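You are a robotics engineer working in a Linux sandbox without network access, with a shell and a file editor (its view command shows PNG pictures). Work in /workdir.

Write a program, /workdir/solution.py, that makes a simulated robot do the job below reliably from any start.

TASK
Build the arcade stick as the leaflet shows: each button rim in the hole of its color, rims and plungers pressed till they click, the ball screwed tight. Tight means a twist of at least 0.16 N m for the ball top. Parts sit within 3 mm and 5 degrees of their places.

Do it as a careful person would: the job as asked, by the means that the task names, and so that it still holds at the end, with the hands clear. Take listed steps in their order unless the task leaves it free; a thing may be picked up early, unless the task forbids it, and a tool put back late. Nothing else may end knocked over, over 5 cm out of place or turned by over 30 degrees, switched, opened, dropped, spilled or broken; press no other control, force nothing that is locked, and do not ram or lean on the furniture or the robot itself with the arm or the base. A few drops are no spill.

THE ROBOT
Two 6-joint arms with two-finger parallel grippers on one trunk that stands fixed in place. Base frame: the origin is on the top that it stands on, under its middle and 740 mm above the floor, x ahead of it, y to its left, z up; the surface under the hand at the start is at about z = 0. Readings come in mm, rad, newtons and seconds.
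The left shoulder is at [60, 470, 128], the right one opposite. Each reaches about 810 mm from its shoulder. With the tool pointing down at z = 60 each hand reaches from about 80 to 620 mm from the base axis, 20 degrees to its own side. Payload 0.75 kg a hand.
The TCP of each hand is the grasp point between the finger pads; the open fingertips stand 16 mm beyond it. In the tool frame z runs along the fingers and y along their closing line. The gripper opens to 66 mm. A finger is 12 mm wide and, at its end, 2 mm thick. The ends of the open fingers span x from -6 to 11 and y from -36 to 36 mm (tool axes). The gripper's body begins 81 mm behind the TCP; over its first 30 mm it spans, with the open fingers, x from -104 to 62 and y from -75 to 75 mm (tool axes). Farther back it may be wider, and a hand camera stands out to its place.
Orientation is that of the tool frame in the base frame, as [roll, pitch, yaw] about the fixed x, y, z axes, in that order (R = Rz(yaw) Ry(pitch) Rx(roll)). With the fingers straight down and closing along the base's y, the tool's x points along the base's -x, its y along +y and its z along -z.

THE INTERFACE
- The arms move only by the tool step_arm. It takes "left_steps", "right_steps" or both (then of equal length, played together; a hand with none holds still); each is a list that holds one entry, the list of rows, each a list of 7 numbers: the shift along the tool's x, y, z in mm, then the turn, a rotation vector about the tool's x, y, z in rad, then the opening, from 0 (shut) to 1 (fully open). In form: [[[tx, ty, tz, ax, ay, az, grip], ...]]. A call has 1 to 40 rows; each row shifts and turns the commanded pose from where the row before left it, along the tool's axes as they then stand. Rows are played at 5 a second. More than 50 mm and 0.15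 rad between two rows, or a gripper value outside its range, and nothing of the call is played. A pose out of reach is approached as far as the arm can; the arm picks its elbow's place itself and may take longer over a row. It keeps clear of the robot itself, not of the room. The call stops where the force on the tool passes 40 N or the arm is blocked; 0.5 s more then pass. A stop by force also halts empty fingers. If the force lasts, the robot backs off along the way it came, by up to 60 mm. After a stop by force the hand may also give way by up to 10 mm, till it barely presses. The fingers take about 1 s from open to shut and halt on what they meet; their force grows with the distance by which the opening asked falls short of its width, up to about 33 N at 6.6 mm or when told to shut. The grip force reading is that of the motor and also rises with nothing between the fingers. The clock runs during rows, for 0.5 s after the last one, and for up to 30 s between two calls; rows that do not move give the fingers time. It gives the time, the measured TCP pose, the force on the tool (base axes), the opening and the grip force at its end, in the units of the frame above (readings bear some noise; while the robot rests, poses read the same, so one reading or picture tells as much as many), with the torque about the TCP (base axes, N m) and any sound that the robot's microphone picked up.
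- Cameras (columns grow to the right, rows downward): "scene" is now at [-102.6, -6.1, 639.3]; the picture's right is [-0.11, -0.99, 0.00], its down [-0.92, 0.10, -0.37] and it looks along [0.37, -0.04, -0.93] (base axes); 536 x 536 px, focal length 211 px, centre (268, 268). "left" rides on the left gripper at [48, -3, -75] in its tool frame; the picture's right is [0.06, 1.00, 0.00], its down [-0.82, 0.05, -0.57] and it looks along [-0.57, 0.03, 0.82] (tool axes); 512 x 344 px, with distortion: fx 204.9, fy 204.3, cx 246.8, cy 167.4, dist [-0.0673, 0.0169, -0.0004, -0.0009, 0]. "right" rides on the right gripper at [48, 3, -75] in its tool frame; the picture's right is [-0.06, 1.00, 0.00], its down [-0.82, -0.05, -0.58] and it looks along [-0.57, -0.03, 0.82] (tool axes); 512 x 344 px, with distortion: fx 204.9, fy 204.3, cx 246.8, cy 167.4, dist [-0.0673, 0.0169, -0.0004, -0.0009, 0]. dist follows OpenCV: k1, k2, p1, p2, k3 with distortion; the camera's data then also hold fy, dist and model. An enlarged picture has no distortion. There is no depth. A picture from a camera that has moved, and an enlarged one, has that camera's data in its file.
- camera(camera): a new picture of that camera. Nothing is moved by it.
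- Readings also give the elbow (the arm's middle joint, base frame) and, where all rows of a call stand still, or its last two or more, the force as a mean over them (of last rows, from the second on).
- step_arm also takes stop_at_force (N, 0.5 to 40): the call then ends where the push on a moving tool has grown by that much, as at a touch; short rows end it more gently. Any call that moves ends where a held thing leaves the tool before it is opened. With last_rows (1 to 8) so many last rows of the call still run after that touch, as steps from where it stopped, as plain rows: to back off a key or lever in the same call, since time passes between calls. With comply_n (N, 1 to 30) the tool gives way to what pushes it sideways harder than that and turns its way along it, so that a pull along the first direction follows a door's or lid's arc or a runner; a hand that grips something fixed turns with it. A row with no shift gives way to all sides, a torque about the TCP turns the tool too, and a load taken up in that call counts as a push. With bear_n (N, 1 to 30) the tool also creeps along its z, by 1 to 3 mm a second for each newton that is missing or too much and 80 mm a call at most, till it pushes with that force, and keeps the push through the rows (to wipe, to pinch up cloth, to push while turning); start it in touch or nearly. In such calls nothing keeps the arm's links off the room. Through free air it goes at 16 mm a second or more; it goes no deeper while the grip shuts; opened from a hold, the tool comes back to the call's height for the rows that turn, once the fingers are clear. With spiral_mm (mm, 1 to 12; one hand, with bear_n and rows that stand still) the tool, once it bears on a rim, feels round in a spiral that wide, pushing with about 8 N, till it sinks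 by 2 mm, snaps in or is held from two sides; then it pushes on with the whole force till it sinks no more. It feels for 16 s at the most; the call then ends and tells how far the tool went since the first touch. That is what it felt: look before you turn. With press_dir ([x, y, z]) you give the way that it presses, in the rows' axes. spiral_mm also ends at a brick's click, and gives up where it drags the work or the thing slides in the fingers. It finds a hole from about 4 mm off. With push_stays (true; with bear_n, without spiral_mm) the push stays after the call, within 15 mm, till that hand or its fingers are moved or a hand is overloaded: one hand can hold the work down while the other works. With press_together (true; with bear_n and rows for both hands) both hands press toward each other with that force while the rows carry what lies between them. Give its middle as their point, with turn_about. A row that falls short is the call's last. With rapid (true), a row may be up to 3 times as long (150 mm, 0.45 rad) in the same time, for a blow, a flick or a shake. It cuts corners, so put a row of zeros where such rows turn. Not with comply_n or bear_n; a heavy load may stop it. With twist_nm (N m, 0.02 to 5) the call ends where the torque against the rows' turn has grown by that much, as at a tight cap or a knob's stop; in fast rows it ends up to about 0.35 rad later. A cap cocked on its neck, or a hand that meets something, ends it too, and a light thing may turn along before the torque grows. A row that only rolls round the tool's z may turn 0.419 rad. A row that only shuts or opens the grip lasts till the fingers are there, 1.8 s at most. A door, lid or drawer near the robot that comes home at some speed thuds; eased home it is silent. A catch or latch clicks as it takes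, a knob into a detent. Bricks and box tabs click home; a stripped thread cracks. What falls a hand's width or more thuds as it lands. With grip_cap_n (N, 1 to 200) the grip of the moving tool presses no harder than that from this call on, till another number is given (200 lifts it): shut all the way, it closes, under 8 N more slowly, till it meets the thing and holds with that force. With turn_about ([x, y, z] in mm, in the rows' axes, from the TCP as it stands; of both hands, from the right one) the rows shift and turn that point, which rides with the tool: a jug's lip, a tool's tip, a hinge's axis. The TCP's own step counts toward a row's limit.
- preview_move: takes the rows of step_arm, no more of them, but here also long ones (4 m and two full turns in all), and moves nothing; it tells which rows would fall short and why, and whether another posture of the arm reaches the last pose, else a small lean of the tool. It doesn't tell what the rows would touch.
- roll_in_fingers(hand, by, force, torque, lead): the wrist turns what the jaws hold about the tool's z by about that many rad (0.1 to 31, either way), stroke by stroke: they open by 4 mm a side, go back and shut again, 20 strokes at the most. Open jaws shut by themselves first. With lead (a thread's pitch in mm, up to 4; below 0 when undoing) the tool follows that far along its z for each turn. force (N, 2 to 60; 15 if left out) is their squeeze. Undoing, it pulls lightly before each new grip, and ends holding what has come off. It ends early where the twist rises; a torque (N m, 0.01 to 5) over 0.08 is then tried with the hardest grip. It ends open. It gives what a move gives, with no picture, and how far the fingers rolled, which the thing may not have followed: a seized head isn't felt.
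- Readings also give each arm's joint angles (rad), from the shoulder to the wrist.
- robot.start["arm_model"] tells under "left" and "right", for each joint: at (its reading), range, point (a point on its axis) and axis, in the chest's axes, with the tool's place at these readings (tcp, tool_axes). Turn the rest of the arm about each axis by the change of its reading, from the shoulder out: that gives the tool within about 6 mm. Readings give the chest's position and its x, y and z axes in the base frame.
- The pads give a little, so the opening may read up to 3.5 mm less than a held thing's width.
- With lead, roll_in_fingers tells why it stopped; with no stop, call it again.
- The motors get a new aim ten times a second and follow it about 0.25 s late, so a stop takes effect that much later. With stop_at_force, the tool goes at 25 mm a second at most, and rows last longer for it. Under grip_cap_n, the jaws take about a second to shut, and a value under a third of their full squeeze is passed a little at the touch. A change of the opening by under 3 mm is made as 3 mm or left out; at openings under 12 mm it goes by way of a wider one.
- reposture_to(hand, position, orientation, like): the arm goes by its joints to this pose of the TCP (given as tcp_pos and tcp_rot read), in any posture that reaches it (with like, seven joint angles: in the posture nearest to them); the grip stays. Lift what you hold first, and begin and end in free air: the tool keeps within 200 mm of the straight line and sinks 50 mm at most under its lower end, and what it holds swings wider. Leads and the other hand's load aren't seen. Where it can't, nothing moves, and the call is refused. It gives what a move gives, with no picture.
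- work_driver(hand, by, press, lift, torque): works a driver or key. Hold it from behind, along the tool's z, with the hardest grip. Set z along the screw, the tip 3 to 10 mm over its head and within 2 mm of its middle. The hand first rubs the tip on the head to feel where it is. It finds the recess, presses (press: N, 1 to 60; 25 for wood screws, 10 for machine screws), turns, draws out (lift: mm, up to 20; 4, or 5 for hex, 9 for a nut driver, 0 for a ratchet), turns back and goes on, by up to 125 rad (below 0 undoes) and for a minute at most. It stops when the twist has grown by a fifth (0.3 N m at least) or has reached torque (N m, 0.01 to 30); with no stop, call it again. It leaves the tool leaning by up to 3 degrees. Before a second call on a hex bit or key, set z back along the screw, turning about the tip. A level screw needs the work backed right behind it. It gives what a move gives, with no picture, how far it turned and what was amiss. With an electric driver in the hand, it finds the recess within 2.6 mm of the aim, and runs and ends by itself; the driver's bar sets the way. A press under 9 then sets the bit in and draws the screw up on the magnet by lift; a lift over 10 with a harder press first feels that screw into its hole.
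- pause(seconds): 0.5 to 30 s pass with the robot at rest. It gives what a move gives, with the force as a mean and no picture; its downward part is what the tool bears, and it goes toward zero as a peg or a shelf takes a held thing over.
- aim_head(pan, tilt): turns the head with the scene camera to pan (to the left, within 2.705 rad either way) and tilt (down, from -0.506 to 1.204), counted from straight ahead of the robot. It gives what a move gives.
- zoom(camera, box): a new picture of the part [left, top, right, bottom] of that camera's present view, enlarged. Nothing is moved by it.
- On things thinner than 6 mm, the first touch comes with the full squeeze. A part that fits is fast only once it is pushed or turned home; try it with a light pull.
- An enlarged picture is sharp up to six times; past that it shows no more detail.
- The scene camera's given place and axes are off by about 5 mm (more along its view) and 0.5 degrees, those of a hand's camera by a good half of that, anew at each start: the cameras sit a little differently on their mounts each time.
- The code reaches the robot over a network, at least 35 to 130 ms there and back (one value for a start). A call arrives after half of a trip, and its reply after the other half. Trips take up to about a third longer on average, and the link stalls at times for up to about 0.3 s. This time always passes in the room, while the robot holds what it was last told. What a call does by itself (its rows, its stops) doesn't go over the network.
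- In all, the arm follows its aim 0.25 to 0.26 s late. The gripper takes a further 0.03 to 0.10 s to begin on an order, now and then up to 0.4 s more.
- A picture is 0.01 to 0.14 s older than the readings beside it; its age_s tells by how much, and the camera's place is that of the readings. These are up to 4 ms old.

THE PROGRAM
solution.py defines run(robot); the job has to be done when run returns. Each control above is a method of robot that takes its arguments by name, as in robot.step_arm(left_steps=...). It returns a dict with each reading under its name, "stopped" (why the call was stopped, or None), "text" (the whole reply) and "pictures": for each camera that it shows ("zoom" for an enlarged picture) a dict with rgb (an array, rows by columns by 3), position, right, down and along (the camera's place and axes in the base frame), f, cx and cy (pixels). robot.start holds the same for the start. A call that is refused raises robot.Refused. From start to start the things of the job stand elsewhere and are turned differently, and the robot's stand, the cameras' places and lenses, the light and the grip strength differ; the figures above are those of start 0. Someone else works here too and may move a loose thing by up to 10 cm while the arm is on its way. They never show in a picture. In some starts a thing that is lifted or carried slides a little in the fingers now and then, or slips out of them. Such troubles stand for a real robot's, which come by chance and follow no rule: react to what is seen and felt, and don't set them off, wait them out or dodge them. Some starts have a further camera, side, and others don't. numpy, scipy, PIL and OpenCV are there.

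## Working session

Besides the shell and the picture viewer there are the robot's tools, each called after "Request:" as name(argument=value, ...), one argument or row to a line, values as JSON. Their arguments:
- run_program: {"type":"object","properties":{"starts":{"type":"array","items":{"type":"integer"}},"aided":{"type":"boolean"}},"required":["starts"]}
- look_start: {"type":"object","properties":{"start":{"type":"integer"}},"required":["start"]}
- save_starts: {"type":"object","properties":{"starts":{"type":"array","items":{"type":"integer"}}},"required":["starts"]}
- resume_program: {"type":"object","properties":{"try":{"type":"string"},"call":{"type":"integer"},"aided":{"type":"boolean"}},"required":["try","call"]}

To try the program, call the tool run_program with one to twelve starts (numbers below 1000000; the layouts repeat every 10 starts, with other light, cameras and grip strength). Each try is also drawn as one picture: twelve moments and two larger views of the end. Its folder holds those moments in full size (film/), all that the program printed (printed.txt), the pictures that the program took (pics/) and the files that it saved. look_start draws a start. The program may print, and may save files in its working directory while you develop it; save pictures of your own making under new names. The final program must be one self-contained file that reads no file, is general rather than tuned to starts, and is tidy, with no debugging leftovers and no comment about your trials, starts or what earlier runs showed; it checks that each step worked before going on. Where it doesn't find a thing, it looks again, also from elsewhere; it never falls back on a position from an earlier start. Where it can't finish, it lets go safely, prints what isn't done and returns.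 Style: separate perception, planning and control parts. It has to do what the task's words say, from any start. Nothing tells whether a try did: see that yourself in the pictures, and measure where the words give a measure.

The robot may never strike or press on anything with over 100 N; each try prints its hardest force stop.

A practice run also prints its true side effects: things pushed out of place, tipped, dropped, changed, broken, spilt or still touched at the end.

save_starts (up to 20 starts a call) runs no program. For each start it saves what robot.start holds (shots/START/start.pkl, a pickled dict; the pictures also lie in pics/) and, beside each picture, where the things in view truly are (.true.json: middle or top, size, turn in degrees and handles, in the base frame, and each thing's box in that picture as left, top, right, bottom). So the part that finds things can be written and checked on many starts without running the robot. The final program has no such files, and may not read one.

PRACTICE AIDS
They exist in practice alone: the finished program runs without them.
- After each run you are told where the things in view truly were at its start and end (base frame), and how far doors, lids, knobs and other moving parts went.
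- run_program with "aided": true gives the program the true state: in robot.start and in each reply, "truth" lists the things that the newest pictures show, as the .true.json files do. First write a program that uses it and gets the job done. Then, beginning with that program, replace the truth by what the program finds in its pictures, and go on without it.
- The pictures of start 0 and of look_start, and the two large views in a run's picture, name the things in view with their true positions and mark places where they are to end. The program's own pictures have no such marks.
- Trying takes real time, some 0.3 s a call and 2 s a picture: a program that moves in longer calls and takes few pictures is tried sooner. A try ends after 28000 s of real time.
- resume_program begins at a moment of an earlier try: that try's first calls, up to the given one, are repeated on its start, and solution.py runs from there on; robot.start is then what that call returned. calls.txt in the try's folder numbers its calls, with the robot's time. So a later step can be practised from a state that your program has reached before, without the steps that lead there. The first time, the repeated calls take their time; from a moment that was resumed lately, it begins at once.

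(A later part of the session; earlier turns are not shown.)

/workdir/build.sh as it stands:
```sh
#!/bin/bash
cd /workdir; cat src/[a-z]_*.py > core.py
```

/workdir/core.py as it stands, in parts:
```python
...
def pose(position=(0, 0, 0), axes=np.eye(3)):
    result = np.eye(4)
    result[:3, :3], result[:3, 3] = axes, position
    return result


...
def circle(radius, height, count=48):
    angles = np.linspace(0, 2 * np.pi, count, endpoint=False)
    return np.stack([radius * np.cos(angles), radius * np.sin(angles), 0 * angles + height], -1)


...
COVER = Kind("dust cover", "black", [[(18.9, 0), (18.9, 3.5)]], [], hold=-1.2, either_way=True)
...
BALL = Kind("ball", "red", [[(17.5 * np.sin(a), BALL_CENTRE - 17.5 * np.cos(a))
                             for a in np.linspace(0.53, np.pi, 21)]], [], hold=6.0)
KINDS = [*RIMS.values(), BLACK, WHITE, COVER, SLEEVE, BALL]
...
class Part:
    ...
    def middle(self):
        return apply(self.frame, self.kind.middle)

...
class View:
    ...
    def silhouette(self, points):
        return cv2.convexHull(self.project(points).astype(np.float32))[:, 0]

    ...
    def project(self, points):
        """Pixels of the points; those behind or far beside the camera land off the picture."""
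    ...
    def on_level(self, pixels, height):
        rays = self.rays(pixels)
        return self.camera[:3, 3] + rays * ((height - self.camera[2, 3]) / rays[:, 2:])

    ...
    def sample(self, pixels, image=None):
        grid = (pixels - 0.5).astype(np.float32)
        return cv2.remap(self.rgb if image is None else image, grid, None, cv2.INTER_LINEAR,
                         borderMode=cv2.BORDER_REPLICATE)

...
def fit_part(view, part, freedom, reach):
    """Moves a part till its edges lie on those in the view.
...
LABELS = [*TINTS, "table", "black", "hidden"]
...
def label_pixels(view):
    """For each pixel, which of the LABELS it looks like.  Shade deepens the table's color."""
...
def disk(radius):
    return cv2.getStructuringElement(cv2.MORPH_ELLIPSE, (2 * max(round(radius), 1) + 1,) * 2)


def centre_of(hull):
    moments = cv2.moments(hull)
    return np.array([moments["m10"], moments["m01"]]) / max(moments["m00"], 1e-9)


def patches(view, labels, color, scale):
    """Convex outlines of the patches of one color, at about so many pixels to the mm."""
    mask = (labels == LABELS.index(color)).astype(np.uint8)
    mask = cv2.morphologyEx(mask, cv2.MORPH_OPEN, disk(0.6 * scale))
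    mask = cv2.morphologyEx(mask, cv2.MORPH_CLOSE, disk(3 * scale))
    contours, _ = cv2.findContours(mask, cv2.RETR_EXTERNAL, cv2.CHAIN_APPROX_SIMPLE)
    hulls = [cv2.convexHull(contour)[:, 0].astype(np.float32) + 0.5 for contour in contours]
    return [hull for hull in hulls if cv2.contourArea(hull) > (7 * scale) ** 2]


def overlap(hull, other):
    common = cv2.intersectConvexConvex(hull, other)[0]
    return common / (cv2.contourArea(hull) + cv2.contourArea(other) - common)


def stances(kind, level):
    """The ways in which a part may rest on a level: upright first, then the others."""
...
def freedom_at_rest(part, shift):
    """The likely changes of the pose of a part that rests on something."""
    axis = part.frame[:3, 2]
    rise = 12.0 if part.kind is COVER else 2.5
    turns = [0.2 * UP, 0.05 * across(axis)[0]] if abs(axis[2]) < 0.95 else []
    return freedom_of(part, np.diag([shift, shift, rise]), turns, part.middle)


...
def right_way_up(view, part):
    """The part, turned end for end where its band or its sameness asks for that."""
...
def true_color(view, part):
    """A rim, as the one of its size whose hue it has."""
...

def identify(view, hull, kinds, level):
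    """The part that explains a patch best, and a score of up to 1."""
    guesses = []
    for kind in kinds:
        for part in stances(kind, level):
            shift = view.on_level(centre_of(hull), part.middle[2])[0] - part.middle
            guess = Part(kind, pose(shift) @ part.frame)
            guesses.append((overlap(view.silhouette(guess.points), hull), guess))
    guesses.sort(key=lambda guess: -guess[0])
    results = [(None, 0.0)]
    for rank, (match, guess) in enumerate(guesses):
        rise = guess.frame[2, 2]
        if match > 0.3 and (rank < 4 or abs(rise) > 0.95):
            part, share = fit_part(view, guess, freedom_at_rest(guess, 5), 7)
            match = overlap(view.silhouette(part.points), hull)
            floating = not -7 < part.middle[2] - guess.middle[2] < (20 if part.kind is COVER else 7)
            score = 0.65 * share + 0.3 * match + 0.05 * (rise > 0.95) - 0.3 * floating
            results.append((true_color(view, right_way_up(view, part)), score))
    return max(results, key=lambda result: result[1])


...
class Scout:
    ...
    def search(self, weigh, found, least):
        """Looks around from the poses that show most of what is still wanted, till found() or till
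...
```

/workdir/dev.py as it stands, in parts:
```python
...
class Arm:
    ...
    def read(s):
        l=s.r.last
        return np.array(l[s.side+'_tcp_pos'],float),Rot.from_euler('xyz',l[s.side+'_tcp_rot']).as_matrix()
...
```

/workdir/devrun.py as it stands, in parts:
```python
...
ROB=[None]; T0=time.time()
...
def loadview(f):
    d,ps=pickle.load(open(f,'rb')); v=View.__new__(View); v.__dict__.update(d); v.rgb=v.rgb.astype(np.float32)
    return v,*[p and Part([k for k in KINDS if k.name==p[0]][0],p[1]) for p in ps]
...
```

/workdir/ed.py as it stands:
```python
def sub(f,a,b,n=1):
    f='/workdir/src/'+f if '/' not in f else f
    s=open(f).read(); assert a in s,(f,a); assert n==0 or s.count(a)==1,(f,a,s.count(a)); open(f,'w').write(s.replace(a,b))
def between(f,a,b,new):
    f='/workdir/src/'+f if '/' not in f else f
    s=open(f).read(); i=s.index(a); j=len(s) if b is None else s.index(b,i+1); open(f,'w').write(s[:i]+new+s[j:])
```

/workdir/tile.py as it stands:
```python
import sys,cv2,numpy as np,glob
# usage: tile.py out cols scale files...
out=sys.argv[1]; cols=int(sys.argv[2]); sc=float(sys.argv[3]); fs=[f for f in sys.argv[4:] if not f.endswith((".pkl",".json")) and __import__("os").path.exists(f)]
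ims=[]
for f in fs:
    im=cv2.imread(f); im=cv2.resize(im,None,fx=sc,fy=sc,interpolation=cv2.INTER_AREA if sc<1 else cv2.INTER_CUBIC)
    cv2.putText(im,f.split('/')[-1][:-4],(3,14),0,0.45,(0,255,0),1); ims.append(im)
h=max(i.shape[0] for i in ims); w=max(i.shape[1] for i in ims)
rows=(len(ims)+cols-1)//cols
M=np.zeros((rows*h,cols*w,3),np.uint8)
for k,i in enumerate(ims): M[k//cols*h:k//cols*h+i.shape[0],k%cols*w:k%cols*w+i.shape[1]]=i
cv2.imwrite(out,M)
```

View /workdir/a.png

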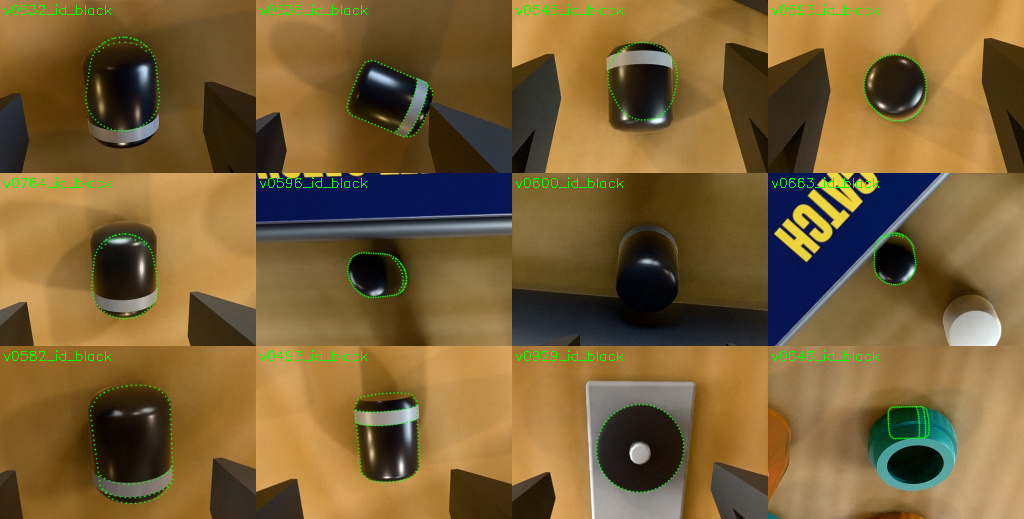

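```bash
cd /workdir && python3 - <<'EOF'
from ed import *
sub('e_find.py','''    mask = cv2.morphologyEx(mask, cv2.MORPH_OPEN, disk(0.6 * scale))
''','''    mask = cv2.morphologyEx(mask, cv2.MORPH_OPEN, disk(0.6 * scale))
    if color == "black":   # with the grey band of a plunger, and its glints
        mask |= cv2.dilate(mask, disk(4.5 * scale)) & (labels == LABELS.index("white"))
''')
between('e_find.py','def identify(',None,'''def is_hollow(view, part):
    """Whether a part looks much darker in its middle than around that."""
    pixel, scale = view.project(part.middle), view.scale(part.middle)
    rings = pixel + scale * np.array([circle(r, 0)[:, :2] for r in (3, 6, 14, 15.5)])
    shades = view.sample(rings).max(axis=2)
    return np.median(shades[:2]) < 0.7 * np.median(shades[2:])


def identify(view, hull, kinds, level):
    """The part that explains a patch best, and a score of up to 1."""
    guesses = []
    for kind in kinds:
        for part in stances(kind, level):
            shift = view.on_level(centre_of(hull), part.middle[2])[0] - part.middle
            guess = Part(kind, pose(shift) @ part.frame)
            guesses.append((overlap(view.silhouette(guess.points), hull), guess))
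    guesses.sort(key=lambda guess: -guess[0])
    results = [(None, 0.0)]
    for rank, (match, guess) in enumerate(guesses):
        rise = guess.frame[2, 2]
        if match > 0.3 and (rank < 6 or abs(rise) > 0.95):
            part, share = fit_part(view, guess, freedom_at_rest(guess, 5), 7)
            match = overlap(view.silhouette(part.points), hull)
            floating = not -7 < part.middle[2] - guess.middle[2] < (20 if part.kind is COVER else 7)
            odd = floating or part.kind is BALL and is_hollow(view, part)
            score = 0.65 * share + 0.3 * match + 0.05 * (rise > 0.95) - 0.3 * odd
            results.append((true_color(view, right_way_up(view, part)), score))
    return max(results, key=lambda result: result[1])


def recognize(view, kinds, point, level, hunch=None):
    """The part of one of these kinds, all of one color, that lies at the point; or None.

    A hunch is a part that is likely to be there: its edges alone can bear it out."""
    scale, pixel = view.scale(point), tuple(view.project(point).tolist())
    hulls = patches(view, label_pixels(view), kinds[0].color, scale)
    hulls = [hull for hull in hulls if cv2.pointPolygonTest(hull, pixel, True) > -10 * scale]
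    part, score = None, 0.0
    if hulls:
        part, score = identify(view, max(hulls, key=cv2.contourArea), kinds, level)
    if hunch:
        hunch, share = fit_part(view, hunch, freedom_at_rest(hunch, 5), 8)
        if share > max(score + 0.05, 0.85):
            return right_way_up(view, hunch)
    return part if score > 0.66 else None
''')
EOF
./build.sh; cat > t_rec.py <<'EOF'
import sys,glob,re
from devrun import *
class Fake: start=None; Refused=Exception
ROB[0]=Fake()
import core
from multiprocessing import Pool
def job(d):
    out=[]; prev=[]
    L=open(d+'/out.txt').read()
    ns=int(re.search(r'SAVED survey at call (\d+)',L).group(1))
    for f in sorted(glob.glob(d+f'/v/*id_{sys.argv[1]}.pkl'))[:int(sys.argv[2])]:
        v,p,g=loadview(f); n=int(f.split('/')[-1][1:5])
        pt=p.middle if p else (prev[-1].middle if prev else None)
        if pt is None: continue
        kinds=[k for k in KINDS if k.color==sys.argv[1]]
        res=[]
        idf=core.identify
        def spy(*a): r=idf(*a); res.append(r); return r
        core.identify=spy
        t=time.time(); q=core.recognize(v,kinds,pt,0.0); core.identify=idf
        h=[x for x in prev if np.linalg.norm(x.middle-pt)<15]
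        s=''
        if h:
            hh,sh=fit_part(v,h[0],freedom_at_rest(h[0],5),8); s=f'hunch {sh:.2f} {right_way_up(v,hh).frame[:3,2]}'
        r=res[0] if res else (None,0)
        out.append(f"{d[-3:]} {n} old {p and p.frame[:3,2]} new {r[0] and r[0].kind.name[:5]} {r[1]:.2f} {r[0] and r[0].middle} {r[0] and r[0].frame[:3,2]} {s}")
        if q: prev.append(q)
    return out
if __name__=='__main__':
    for o in Pool(5).map(job,sorted(glob.glob('runs/029*'))):
        print('\n'.join(o))
EOF
nproc; time OMP_NUM_THREADS=1 python3 t_rec.py black 18 | sed 's/  */ /g; s/\[ /[/g'
```

```text
2
103 78 old [0. 0. 1.] new dust 0.89 [382. -296.5 12.3] [0. 0. 1.] 
103 79 old [-0.3 -0.9 0. ] new black 0.84 [309. -506.2 6.6] [-0.3 -0.9 0. ] 
103 93 old [0. 0. 1.] new dust 0.34 [220.5 528.3 4. ] [0. 0. 1.] 
103 116 old [-0.7 0.7 -0. ] new black 0.86 [362.4 -35.9 5.2] [-0.7 0.7 -0. ] 
103 527 old [-0.3 -0.9 0. ] new black 0.89 [309.9 -506.8 10. ] [-0.3 -0.9 0. ] hunch 0.97 [-0.3 -0.9 0. ]
103 582 old [-0.7 0.7 0. ] new black 0.81 [360.5 -35. 8.6] [-0.7 0.7 0. ] hunch 0.92 [-0.7 0.7 -0. ]
103 590 old [-0.7 0.7 -0. ] new black 0.84 [360.7 -35.2 8.4] [-0.7 0.7 -0. ] hunch 0.89 [-0.7 0.7 -0. ]
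103 593 old [-0.7 0.7 -0. ] new black 0.86 [360.5 -35. 8.4] [-0.7 0.7 -0. ] hunch 0.97 [-0.7 0.7 -0. ]
103 616 old [-1. -0. 0.] new black 0.83 [19. -204.6 9.1] [-1. -0. 0.] 
103 929 old [0. 0. 1.] new dust 0.90 [381.8 -297.8 13.8] [0. 0. 1.] hunch 1.00 [0. 0. 1.]
104 65 old [0. 0. 1.] new dust 0.88 [371.7 -279.4 13. ] [0. 0. 1.] 
104 74 old [-0.3 -1. -0. ] new black 0.80 [220.1 -330.5 4.8] [-0.3 -1. -0. ] 
104 91 old [0. 0. 1.] new dust 0.64 [206.1 579.8 -2.9] [0. 0. 1.] 
104 92 old [0.7 -0.8 0. ] new black 0.40 [201.9 532. 6.3] [0.9 -0.4 0. ] 
104 110 old [0. 0. 1.] new None 0.00 None None 
104 115 old [0.4 0.9 0. ] new black 0.75 [164.7 -289.1 10.2] [0.4 0.9 -0. ] 
104 493 old [0.4 0.9 -0. ] new black 0.83 [163.5 -288.1 7.7] [0.4 0.9 -0. ] hunch 0.89 [0.4 0.9 -0. ]
104 518 old [-1. 0. 0.] new black 0.88 [18.2 -237.8 9.3] [-1. 0. 0.] 
104 563 old [-0.3 -1. -0. ] new black 0.87 [220.7 -328.3 7.7] [-0.3 -1. -0. ] hunch 0.92 [-0.3 -1. -0. ]
104 585 old [-0.7 0.7 0. ] new black 0.86 [297.2 -355.4 10. ] [-0.7 0.7 0. ] 
104 909 old [0. 0. 1.] new dust 0.90 [371.4 -280.1 14.1] [0. 0. 1.] hunch 1.00 [0. 0. 1.]
105 95 old [0. 0. 1.] new dust 0.86 [400. -234.9 11.7] [0. 0. 1.] 
105 132 old [-0. 1. 0.] new dust 0.36 [515.2 129.6 -0.9] [0. 0. 1.] 
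105 137 old None new None 0.00 None None hunch 0.00 [0. 0. 1.]
105 144 old [1. 0.3 -0. ] new black 0.81 [117.2 -336.7 5.6] [1. 0.2 -0. ] 
105 145 old [-0.2 1. -0. ] new black 0.71 [166.4 -296.5 4.6] [-0.2 1. -0. ] 
106 63 old [0. 0. 1.] new dust 0.88 [420.6 -244. 12.1] [0. 0. 1.] 
106 72 old [-1. -0.1 -0. ] new black 0.85 [209.8 -337.2 7.6] [-1. -0.1 -0. ] 
106 73 old [-0.5 0.9 -0. ] new black 0.83 [61.6 -338.3 8.3] [-0.5 0.9 -0. ] 
106 545 old [0. 0. 1.] new black 0.84 [62.5 -337.2 8.3] [-0.5 0.9 -0. ] hunch 0.93 [-0.5 0.9 -0. ]
106 553 old [-0.5 0.9 -0. ] new black 0.80 [61.9 -336.9 7.9] [-0.5 0.9 -0. ] hunch 0.83 [-0.5 0.9 -0. ]
106 556 old [-0.5 0.9 -0.1] new black 0.83 [62.3 -337.2 8.6] [-0.5 0.9 0. ] hunch 0.92 [-0.5 0.9 0. ]
106 593 old [0. 0. 1.] new black 0.94 [350.6 -438.7 13.7] [0. 0. 1.] 
106 629 old [0. 0. 1.] new black 0.95 [349.4 -478.8 13.8] [0. 0. 1.] 
106 665 old [0. 0. 1.] new black 0.95 [349.7 -479.8 12.8] [0. 0. 1.] hunch 1.00 [0. 0. 1.]
106 728 old [-1. -0.1 -0. ] new black 0.87 [210.9 -336.9 8.1] [-1. -0.1 -0. ] hunch 0.97 [-1. -0.1 -0. ]
106 761 old [-0.9 0.4 -0. ] new black 0.85 [109. -190.6 8.7] [-0.9 0.4 -0. ] 
106 764 old [0. 0. 1.] new black 0.85 [108.9 -190.5 8.8] [-0.9 0.4 0. ] hunch 0.92 [-0.9 0.4 -0. ]
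106 772 old [-0.9 0.4 0. ] new black 0.82 [108.4 -189.5 7. ] [-0.9 0.4 0. ] hunch 0.83 [-0.9 0.4 0. ]
106 775 old [-0.9 0.4 0. ] new black 0.87 [108.8 -190.3 8.6] [-0.9 0.4 0. ] hunch 0.94 [-0.9 0.4 -0. ]
106 799 old [-0.7 0.7 0. ] new black 0.88 [175.7 -154.8 9.1] [-0.7 0.7 0. ] 
106 1088 old [0. 0. 1.] new dust 0.90 [420.3 -246. 14.3] [0. 0. 1.] hunch 1.00 [0. 0. 1.]
107 61 old [0. 0. 1.] new dust 0.89 [430.5 -229.2 11.1] [0. 0. 1.] 
107 62 old [-0.5 0.8 -0. ] new black 0.82 [442.3 -468.1 7.7] [-0.5 0.8 -0. ] 
107 71 old [1. 0.1 -0. ] new black 0.85 [205.8 -197.8 7.6] [1. 0.1 -0. ] 
108 64 old [0.2 -1. -0. ] new black 0.86 [264.1 -360.1 6.3] [0.2 -1. -0. ] 
108 65 old [0.9 0.3 0. ] new black 0.74 [107.3 -289.6 8.3] [0.9 0.3 0. ] 
108 81 old [0.9 0.5 0. ] new black 0.37 [262.6 580.4 9.2] [0.9 0.5 0. ] 
108 102 old [0. 0. 1.] new dust 0.87 [462.4 -173.6 11.7] [0. 0. 1.] 
108 480 old [0.9 0.3 0. ] new black 0.84 [109.1 -289.4 10.1] [0.9 0.3 0. ] hunch 0.92 [0.9 0.3 0. ]
108 521 old [0.2 -1. 0. ] new black 0.91 [265.7 -360.1 10.2] [0.2 -1. 0. ] hunch 0.94 [0.2 -1. 0. ]
108 596 old [0. 0. 1.] new dust 0.36 [214.6 -32.2 -4.5] [0. 0. 1.] 
108 600 old None new None 0.00 None None hunch 0.00 [-0.2 1. 0. ]
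108 646 old [1. 0.1 0. ] new black 0.37 [255. 574.6 10.9] [1. 0.1 0. ] 
108 650 old [0. 0. 1.] new black 0.81 [205.7 -38.5 13.1] [0. 0. 1.] 
108 653 old None new dust 0.14 [224.3 -43.5 -12.3] [0. 0. 1.] hunch 1.00 [0. 0. 1.]
108 663 old [0. 0. 1.] new black 0.76 [204.3 -40.5 6.1] [0. 0. 1.] hunch 0.74 [0. 0. 1.]
108 667 old None new dust 0.48 [215.1 -49.9 0.2] [0. 0. 1.] hunch 1.00 [0. 0. 1.]
108 677 old [0. 0. 1.] new black 0.80 [203.9 -40. 4.9] [0. 0. 1.] hunch 0.79 [0. 0. 1.]
108 681 old None new dust 0.16 [219.8 -49.5 -6.7] [0. 0. 1.] hunch 0.99 [0. 0. 1.]
108 691 old [0. 0. 1.] new black 0.78 [203.8 -40.2 5.1] [0. 0. 1.] hunch 0.76 [0. 0. 1.]
108 695 old None new dust 0.51 [218.3 -49.5 -4.3] [0. 0. 1.] hunch 1.00 [0. 0. 1.]
108 705 old [0. 0. 1.] new black 0.68 [204.2 -40.4 5.7] [0. 0. 1.] hunch 0.76 [0. 0. 1.]
109 64 old [0. 0. 1.] new dust 0.49 [425.2 -213. 3.4] [0. 0. 1.] 
109 71 old [-0.5 -0.9 0. ] new black 0.83 [281.4 -199.3 7.5] [-0.4 -0.9 0. ] 
109 72 old [1. -0.1 -0. ] new black 0.83 [182.3 -190.9 7.7] [1. -0.1 -0. ] 
109 73 old [0. 0. 1.] new dust 0.48 [413.8 -216.2 12.6] [0. 0. 1.] 
109 491 old [1. -0.1 0. ] new black 0.87 [183.9 -191.4 9.8] [1. -0.1 0. ] hunch 0.94 [1. -0.1 0. ]
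109 532 old [0. 0. 1.] new black 0.84 [281.4 -199.9 8.5] [-0.4 -0.9 0. ] hunch 0.95 [-0.4 -0.9 0. ]
109 535 old [-0.5 -0.9 0. ] new black 0.85 [281.3 -199.8 8.4] [-0.5 -0.9 0. ] hunch 0.88 [-0.4 -0.9 0. ]
109 538 old [0. 0. 1.] new black 0.84 [281.2 -199.8 8.5] [-0.4 -0.9 0. ] hunch 0.93 [-0.4 -0.9 0. ]
109 541 old [-0.5 -0.9 0. ] new black 0.84 [281.1 -199.8 8.6] [-0.4 -0.9 0. ] hunch 0.92 [-0.5 -0.9 0. ]
109 544 old [0. 0. 1.] new black 0.84 [281.4 -199.5 8.1] [-0.5 -0.9 0. ] hunch 0.97 [-0.4 -0.9 0. ]
109 547 old [-0.5 -0.9 0. ] new black 0.87 [281. -199.7 8.6] [-0.5 -0.9 0. ] hunch 0.88 [-0.5 -0.9 0. ]
109 550 old [0. 0. 1.] new black 0.84 [281.4 -199.4 8.4] [-0.4 -0.9 0. ] hunch 0.93 [-0.4 -0.9 0. ]
109 553 old [-0.5 -0.9 0. ] new black 0.84 [281.1 -199.8 8.4] [-0.4 -0.9 0. ] hunch 0.89 [-0.5 -0.9 0. ]
109 556 old [0. 0. 1.] new black 0.84 [281.3 -199.7 8.4] [-0.5 -0.9 0. ] hunch 0.95 [-0.4 -0.9 0. ]
109 559 old [-0.5 -0.9 0. ] new black 0.85 [281.3 -199.7 8.6] [-0.5 -0.9 0. ] hunch 0.91 [-0.5 -0.9 0. ]
109 562 old [0. 0. 1.] new black 0.84 [281.3 -199.7 8.4] [-0.4 -0.9 0. ] hunch 0.95 [-0.4 -0.9 0. ]
109 565 old [-0.5 -0.9 0. ] new black 0.84 [280.9 -199.9 9.2] [-0.5 -0.9 0. ] hunch 0.88 [-0.5 -0.9 0. ]
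110 65 old [0. 0. 1.] new dust 0.82 [373. -262.6 11.9] [0. 0. 1.] 
110 103 old [-0.9 -0.5 -0. ] new black 0.89 [172.2 -341.9 6.9] [-0.9 -0.5 -0. ] 
110 107 old [0.5 -0.9 -0. ] new black 0.85 [479.5 -403.3 6.5] [0.5 -0.9 -0. ] 
111 64 old [0. 0. 1.] new dust 0.88 [389.3 -146.2 10.9] [0. 0. 1.] 
111 65 old [1. -0.1 -0. ] new black 0.87 [462.7 -317.8 4.5] [1. -0.1 -0. ] 
111 74 old [0. 0. 1.] new black 0.81 [194.1 -137. 3.6] [0.1 -1. -0. ] 
111 86 old None new None 0.00 None None hunch 0.00 [-0.1 1. 0. ]
111 103 old [-1. -0. -0.1] new black 0.45 [402.3 -275. 7.8] [-1. -0.3 0.1] 
111 108 old [0. 0. 1.] new black 0.47 [403.5 -274.5 6.8] [-0.3 0.9 0. ] 
111 110 old [0. 0. 1.] new black 0.54 [403.7 -213. 9.9] [-0. 1. 0.] 
111 115 old [0. -1. -0.] new black 0.83 [194. -139.9 12.6] [0. -1. -0.] hunch 0.86 [0. -1. -0.]
111 476 old [0. -1. 0.] new black 0.89 [194.6 -139.8 8.9] [0. -1. 0.] hunch 0.97 [0. -1. -0.]
111 520 old [1. -0.1 0. ] new black 0.83 [462.2 -319.6 9.5] [1. -0.1 0. ] hunch 0.92 [1. -0.1 0. ]
111 822 old [0. 0. 1.] new dust 0.89 [389.6 -149.1 13.5] [0. 0. 1.] hunch 1.00 [0. 0. 1.]
112 65 old [-0.9 -0.5 -0. ] new black 0.86 [285.2 -343.6 6.2] [-0.9 -0.5 -0. ] 
112 71 old [0. 0. 1.] new dust 0.87 [474.2 -139.8 12.9] [0. 0. 1.] 
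112 72 old [0.3 1. 0. ] new black 0.87 [332.5 -240.7 7.7] [0.3 1. 0. ] 
real	0m11.023s
user	0m20.003s
sys	0m0.911s
```

```bash
cd /workdir && python3 - <<'EOF'
from ed import *
sub('e_find.py','''    if color == "black":   # with the grey band of a plunger, and its glints
        mask |= cv2.dilate(mask, disk(4.5 * scale)) & (labels == LABELS.index("white"))
''','''    if color == "black":   # with the grey band of a plunger, and its glints
        grey = (labels == LABELS.index("white")).astype(np.uint8)
        _, pieces, sizes, _ = cv2.connectedComponentsWithStats(grey)
        small = sizes[:, cv2.CC_STAT_AREA] < (12 * scale) ** 2
        mask |= cv2.dilate(mask, disk(4.5 * scale)) & grey & small[pieces]
''')
EOF
./build.sh; OMP_NUM_THREADS=1 python3 t_rec.py black 18 | sed 's/  */ /g; s/\[ /[/g' > /tmp/b.txt; awk '{for(i=1;i<=NF;i++) if($i=="new"){s=$(i+2); if(s<0.78||$(i+1)=="dust") print}}' /tmp/b.txt | cut -c1-110
```

```text
103 78 old [0. 0. 1.] new dust 0.92 [382. -296.3 12.1] [0. 0. 1.] 
103 93 old [0. 0. 1.] new dust 0.34 [220.5 528.3 4. ] [0. 0. 1.] 
103 929 old [0. 0. 1.] new dust 1.00 [381.8 -297.7 13.8] [0. 0. 1.] hunch 1.00 [0. 0. 1.]
104 65 old [0. 0. 1.] new dust 0.89 [371.7 -279.4 13. ] [0. 0. 1.] 
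104 91 old [0. 0. 1.] new dust 0.64 [206.1 579.8 -2.9] [0. 0. 1.] 
104 92 old [0.7 -0.8 0. ] new black 0.40 [201.9 532. 6.3] [0.9 -0.4 0. ] 
104 110 old [0. 0. 1.] new dust 0.23 [693.4 482.9 -3.2] [0. 0. 1.] 
104 115 old [0.4 0.9 0. ] new black 0.75 [164.7 -289.1 10.2] [0.4 0.9 -0. ] 
104 909 old [0. 0. 1.] new dust 0.99 [371.4 -280.1 14.1] [0. 0. 1.] hunch 1.00 [0. 0. 1.]
105 95 old [0. 0. 1.] new dust 0.93 [400. -235. 11.8] [0. 0. 1.] 
105 132 old [-0. 1. 0.] new black 0.45 [506.9 134.3 13.1] [0. -1. -0.1] 
105 137 old None new None 0.00 None None hunch 0.00 [0. 0. 1.]
105 145 old [-0.2 1. -0. ] new black 0.69 [166.4 -296.5 4.6] [-0.2 1. -0. ] 
106 63 old [0. 0. 1.] new dust 0.89 [420.7 -243.9 12. ] [0. 0. 1.] 
106 1088 old [0. 0. 1.] new dust 0.99 [420.3 -246. 14.3] [0. 0. 1.] hunch 1.00 [0. 0. 1.]
107 61 old [0. 0. 1.] new dust 0.95 [430.5 -229.2 11. ] [0. 0. 1.] 
108 65 old [0.9 0.3 0. ] new black 0.74 [107.3 -289.6 8.3] [0.9 0.3 0. ] 
108 81 old [0.9 0.5 0. ] new black 0.37 [262.6 580.4 9.2] [0.9 0.5 0. ] 
108 102 old [0. 0. 1.] new dust 0.91 [462.4 -173.5 11.6] [0. 0. 1.] 
108 600 old None new dust 0.15 [223.2 -48.1 -12.2] [0. 0. 1.] hunch 1.00 [0. 0. 1.]
108 646 old [1. 0.1 0. ] new black 0.37 [255. 574.6 10.9] [1. 0.1 0. ] 
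108 653 old None new dust 0.14 [224.3 -43.5 -12.3] [0. 0. 1.] hunch 1.00 [0. 0. 1.]
108 667 old None new dust 0.48 [215.1 -49.9 0.2] [0. 0. 1.] hunch 1.00 [0. 0. 1.]
108 681 old None new dust 0.16 [219.8 -49.5 -6.7] [0. 0. 1.] hunch 1.00 [0. 0. 1.]
108 695 old None new dust 0.51 [218.3 -49.5 -4.3] [0. 0. 1.] hunch 1.00 [0. 0. 1.]
108 705 old [0. 0. 1.] new black 0.76 [203.9 -40.2 4.6] [0. 0. 1.] hunch 0.72 [0. 0. 1.]
109 64 old [0. 0. 1.] new dust 0.51 [425.3 -212.1 2.6] [0. 0. 1.] 
109 73 old [0. 0. 1.] new dust 0.88 [424.8 -216.4 13.6] [0. 0. 1.] 
109 491 old [1. -0.1 0. ] new black 0.62 [180.7 -191. 6.2] [0. 0. 1.] hunch 0.94 [1. -0.1 0. ]
110 65 old [0. 0. 1.] new dust 0.89 [373. -262.6 11.9] [0. 0. 1.] 
111 64 old [0. 0. 1.] new dust 0.92 [389.3 -146.2 10.9] [0. 0. 1.] 
111 86 old None new None 0.00 None None hunch 0.00 [-0.1 1. 0. ]
111 103 old [-1. -0. -0.1] new black 0.48 [403.3 -278.5 11.5] [-1. -0. -0.1] 
111 108 old [0. 0. 1.] new black 0.49 [404.2 -277.1 9.8] [0. 0. 1.] 
111 110 old [0. 0. 1.] new black 0.57 [404.3 -214. 9.4] [0. 0. 1.] 
111 822 old [0. 0. 1.] new dust 0.96 [389.6 -149.1 13.5] [0. 0. 1.] hunch 1.00 [0. 0. 1.]
112 71 old [0. 0. 1.] new dust 0.95 [474.2 -139.8 12.8] [0. 0. 1.] 
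```

```bash
cd /workdir && python3 - <<'EOF'
from ed import *
sub('e_find.py','''    guesses.sort(key=lambda guess: -guess[0])
    results = [(None, 0.0)]
    for rank, (match, guess) in enumerate(guesses):
        rise = guess.frame[2, 2]
        if match > 0.3 and (rank < 6 or abs(rise) > 0.95):
''','''    results, best = [(None, 0.0)], max(match for match, _ in guesses)
    for match, guess in guesses:
        rise = guess.frame[2, 2]
        if match > 0.3 and (match > 0.75 * best or abs(rise) > 0.95):
''')
EOF
./build.sh; time OMP_NUM_THREADS=1 python3 t_rec.py black 18 | sed 's/  */ /g; s/\[ /[/g' > /tmp/b.txt; awk '{for(i=1;i<=NF;i++) if($i=="new"){s=$(i+2); if(s<0.8&&s>0.5) print}}' /tmp/b.txt | cut -c1-110
cat > t_rec2.py <<'EOF'
# compare old result with the new one on all identify views
import sys,glob,re
from devrun import *
class Fake: start=None; Refused=Exception
ROB[0]=Fake()
import core
from multiprocessing import Pool
def job(d):
    out=[]
    L=open(d+'/out.txt').read()
    old={int(m.group(1)):float(m.group(2)) for m in re.finditer(r'\[(\d+)\] identify \w+ -> [a-zA-Z ]+ (-?[\d.]+)',L)}
    for f in sorted(glob.glob(d+f'/v/*_id_*.pkl')):
        col=f[:-4].split('_')[-1]
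        if col=='black': continue
        v,p,g=loadview(f); n=int(f.split('/')[-1][1:5])
        if p is None: continue
        kinds=[k for k in KINDS if k.color==col]
        res=[]
        idf=core.identify
        def spy(*a): r=idf(*a); res.append(r); return r
        core.identify=spy
        q=core.recognize(v,kinds,p.middle,0.0); core.identify=idf
        r=res[0] if res else (None,0)
        same=(q is not None and q.kind is p.kind and np.linalg.norm(q.middle-p.middle)<3 and abs(q.frame[:3,2]@p.frame[:3,2])>0.97 and (q.kind.either_way or q.frame[:3,2]@p.frame[:3,2]>0)) if old[n]>0.66 else q is None
        out.append((same,f"{d[-3:]} {n} old {p.kind.name} {old[n]} {p.middle} {p.frame[:3,2]} new {r[0] and r[0].kind.name} {r[1]:.2f} {r[0] and r[0].middle} {r[0] and r[0].frame[:3,2]}"))
    return out
if __name__=='__main__':
    o=sum(Pool(2).map(job,sorted(glob.glob(f'runs/{sys.argv[1]}*'))),[])
    print(len(o)); print('\n'.join(l for s,l in o if not s))
EOF
time OMP_NUM_THREADS=1 python3 t_rec2.py 029 | sed 's/  */ /g; s/\[ /[/g'
```

```text
104 91 old [0. 0. 1.] new dust 0.64 [206.1 579.8 -2.9] [0. 0. 1.] 
104 115 old [0.4 0.9 0. ] new black 0.75 [164.7 -289.1 10.2] [0.4 0.9 -0. ] 
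105 145 old [-0.2 1. -0. ] new black 0.69 [166.4 -296.5 4.6] [-0.2 1. -0. ] 
108 65 old [0.9 0.3 0. ] new black 0.74 [107.3 -289.6 8.3] [0.9 0.3 0. ] 
108 663 old [0. 0. 1.] new black 0.79 [204.1 -40.3 5.6] [0. 0. 1.] hunch 0.74 [0. 0. 1.]
108 677 old [0. 0. 1.] new black 0.79 [204. -40. 4.9] [0. 0. 1.] hunch 0.78 [0. 0. 1.]
108 691 old [0. 0. 1.] new black 0.78 [203.8 -40.1 5.1] [0. 0. 1.] hunch 0.78 [0. 0. 1.]
108 695 old None new dust 0.51 [218.3 -49.5 -4.3] [0. 0. 1.] hunch 1.00 [0. 0. 1.]
108 705 old [0. 0. 1.] new black 0.76 [203.9 -40.2 4.6] [0. 0. 1.] hunch 0.72 [0. 0. 1.]
109 64 old [0. 0. 1.] new dust 0.51 [425.3 -212.1 2.6] [0. 0. 1.] 
111 110 old [0. 0. 1.] new black 0.57 [404.3 -214. 9.4] [0. 0. 1.] 
292
105 109 old ball 0.88 [187.4 4.1 18.1] [0. 0. 1.] new red rim 0.86 [187.4 4.4 9.3] [0. 0. 1.]
107 89 old ball 0.9 [160.5 222.2 19.4] [0. 0. 1.] new red rim 0.86 [160.2 222.2 11.6] [0. 0. 1.]
110 87 old ball 0.96 [252.7 265.6 19.9] [0. 0. 1.] new red rim 0.79 [252.7 265.8 9.1] [0. 0. 1.]
112 88 old ball 0.96 [387.2 286.1 20.2] [0. 0. 1.] new red rim 0.83 [387.9 286. 8.9] [0. 0. 1.]
real	0m18.560s
user	0m34.974s
sys	0m0.799s

real	1m39.664s
user	2m48.636s
sys	0m8.271s
```

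```bash
cd /workdir && cat > t_slide.py <<'EOF'
import re,glob,sys,numpy as np
for d in sorted(glob.glob(f'runs/{sys.argv[1]}*')):
    L=open(d+'/out.txt').read().split('\n')
    out=[]
    for l in L:
        m=re.search(r'\[(\d+)\] see_held fit (.*?) ([\d.]+) moved \[(.*?)\]',l)
        if m:
            v=np.array(m.group(4).split(),float)
            if np.linalg.norm(v[:3])>3.5 or np.linalg.norm(v[3:])>7 or float(m.group(3))<0.7: out.append(f'{m.group(1)}:{m.group(2).replace(" ","")[:7]} s{m.group(3)} {np.linalg.norm(v[:3]):.1f}mm {np.linalg.norm(v[3:]):.0f}d')
    print(d[-3:],len(out),' | '.join(out[:12]))
EOF
python3 t_slide.py 029; grep -h -B0 "sink rest" runs/029_start103/out.txt | awk '{printf "%s ",$NF}'; echo; grep -h PLACED runs/029_start103/out.txt runs/029_start106/out.txt| cut -c1-70 | awk '{printf "%s %s %s %s; ",$3,$4,$(NF-1),$NF}'
```

```text
103 0 
104 0 
105 0 
106 0 
107 0 
108 3 607:blackpl s0.23 5.0mm 2d | 607:blackpl s0.26 5.9mm 5d | 607:blackpl s0.3 9.9mm 1d
109 0 
110 0 
111 0 
112 0 
0.4 -- -0.1 -- 8.8 -- -0.3 -- -1.1 -- 9.6 -- -1.5 -- -1.0 -- 9.5 -- 0.7 -- -1.2 -- 9.6 -- 0.2 -- -0.2 -- 11.2 -- 4.8 -- 4.1 -- 0.6 -- 5.7 -- 8.3 -- -0.0 -- 0.7 -- 9.6 -- -2.3 -- -0.7 -- 11.3 -- 6.2 -- -0.3 -- 0.2 -- 9.4 -- 7.2 -- 5.4 -- -1.7 -- 1.4 -- 9.2 -- -0.1 -- -0.6 -- 8.7 -- -0.6 -- 0.6 -- 9.0 -- 0.1 -- 0.0 -- 9.4 -- 0.1 -- -0.3 -- 9.6 -- 0.0 -- 0.0 -- 9.7 -- -0.7 -- 0.2 -- 9.4 -- -1.0 -- -0.1 -- 5.9 -- -0.8 -- 25.9 -- 7.8 -- 6.2 
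teal rim 1.1 0.76; pink rim 1.5 0.73; green rim 1.5 0.85; yellow rim 1.9 0.75; red rim 2.0 0.88; purple rim 1.5 0.78; orange rim 1.9 0.77; blue rim 1.6 0.9; black plunger 6.2 0.56; black plunger 8.2 0.62; white plunger 12.8 0.7; white plunger 11.1 0.63; white plunger 10.9 0.62; white plunger 10.9 0.55; white plunger 11.3 0.73; white plunger 9.8 0.73; dust cover -0.8 1.0; sleeve on 4.4 0.89; ball on 6.1 0.85; ball on 5.6 0.86; ball on 5.4 0.88; ball on 4.2 0.83; ball on 4.2 0.81; ball on 4.2 0.81; ball on 3.4 0.83; ball on 3.4 0.82; ball on 3.1 0.74; ball on 2.6 0.76; ball on 1.5 0.79; ball on 2.0 0.72; ball on 1.6 0.72; ball on 1.0 0.76; ball on 0.8 0.86; ball on 0.9 0.85; teal rim 1.3 0.78; pink rim 1.3 0.76; green rim 1.9 0.71; yellow rim 2.0 0.68; red rim 1.7 0.82; purple rim 1.5 0.78; orange rim 1.8 0.71; blue rim 1.4 0.65; black plunger -0.1 0.52; black plunger 0.5 0.5; black plunger 0.3 0.45; white plunger 5.6 0.96; white plunger 1.3 0.61; white plunger 3.2 1.0; white plunger 2.8 0.0; white plunger 0.8 0.7; white plunger 9.7 0.62; dust cover -0.8 1.0; sleeve on 4.7 0.87; ball on 6.5 0.96; ball on 5.9 0.93; ball on 5.0 0.96; ball on 4.3 0.93; ball on 3.6 0.92; ball on 2.8 0.92; ball on 2.1 0.9; ball on 1.3 0.89; ball on 1.0 0.85; ball on 0.8 0.89; 
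```

```bash
cd /workdir && R=runs/029_start; ls ${R}103/v/*see_placed.jpg | tail -18 | head -3;  python3 tile.py a.png 4 0.5 $(ls ${R}103/v/*see_placed.jpg | sed -n '9p;11p;17p;18p;19p;34p') $(ls ${R}106/v/*see_placed.jpg | sed -n '9p;12p;15p;19p;20p;29p')
```

```text
runs/029_start103/v/v0960_see_placed.jpg
runs/029_start103/v/v1026_see_placed.jpg
runs/029_start103/v/v1079_see_placed.jpg
```

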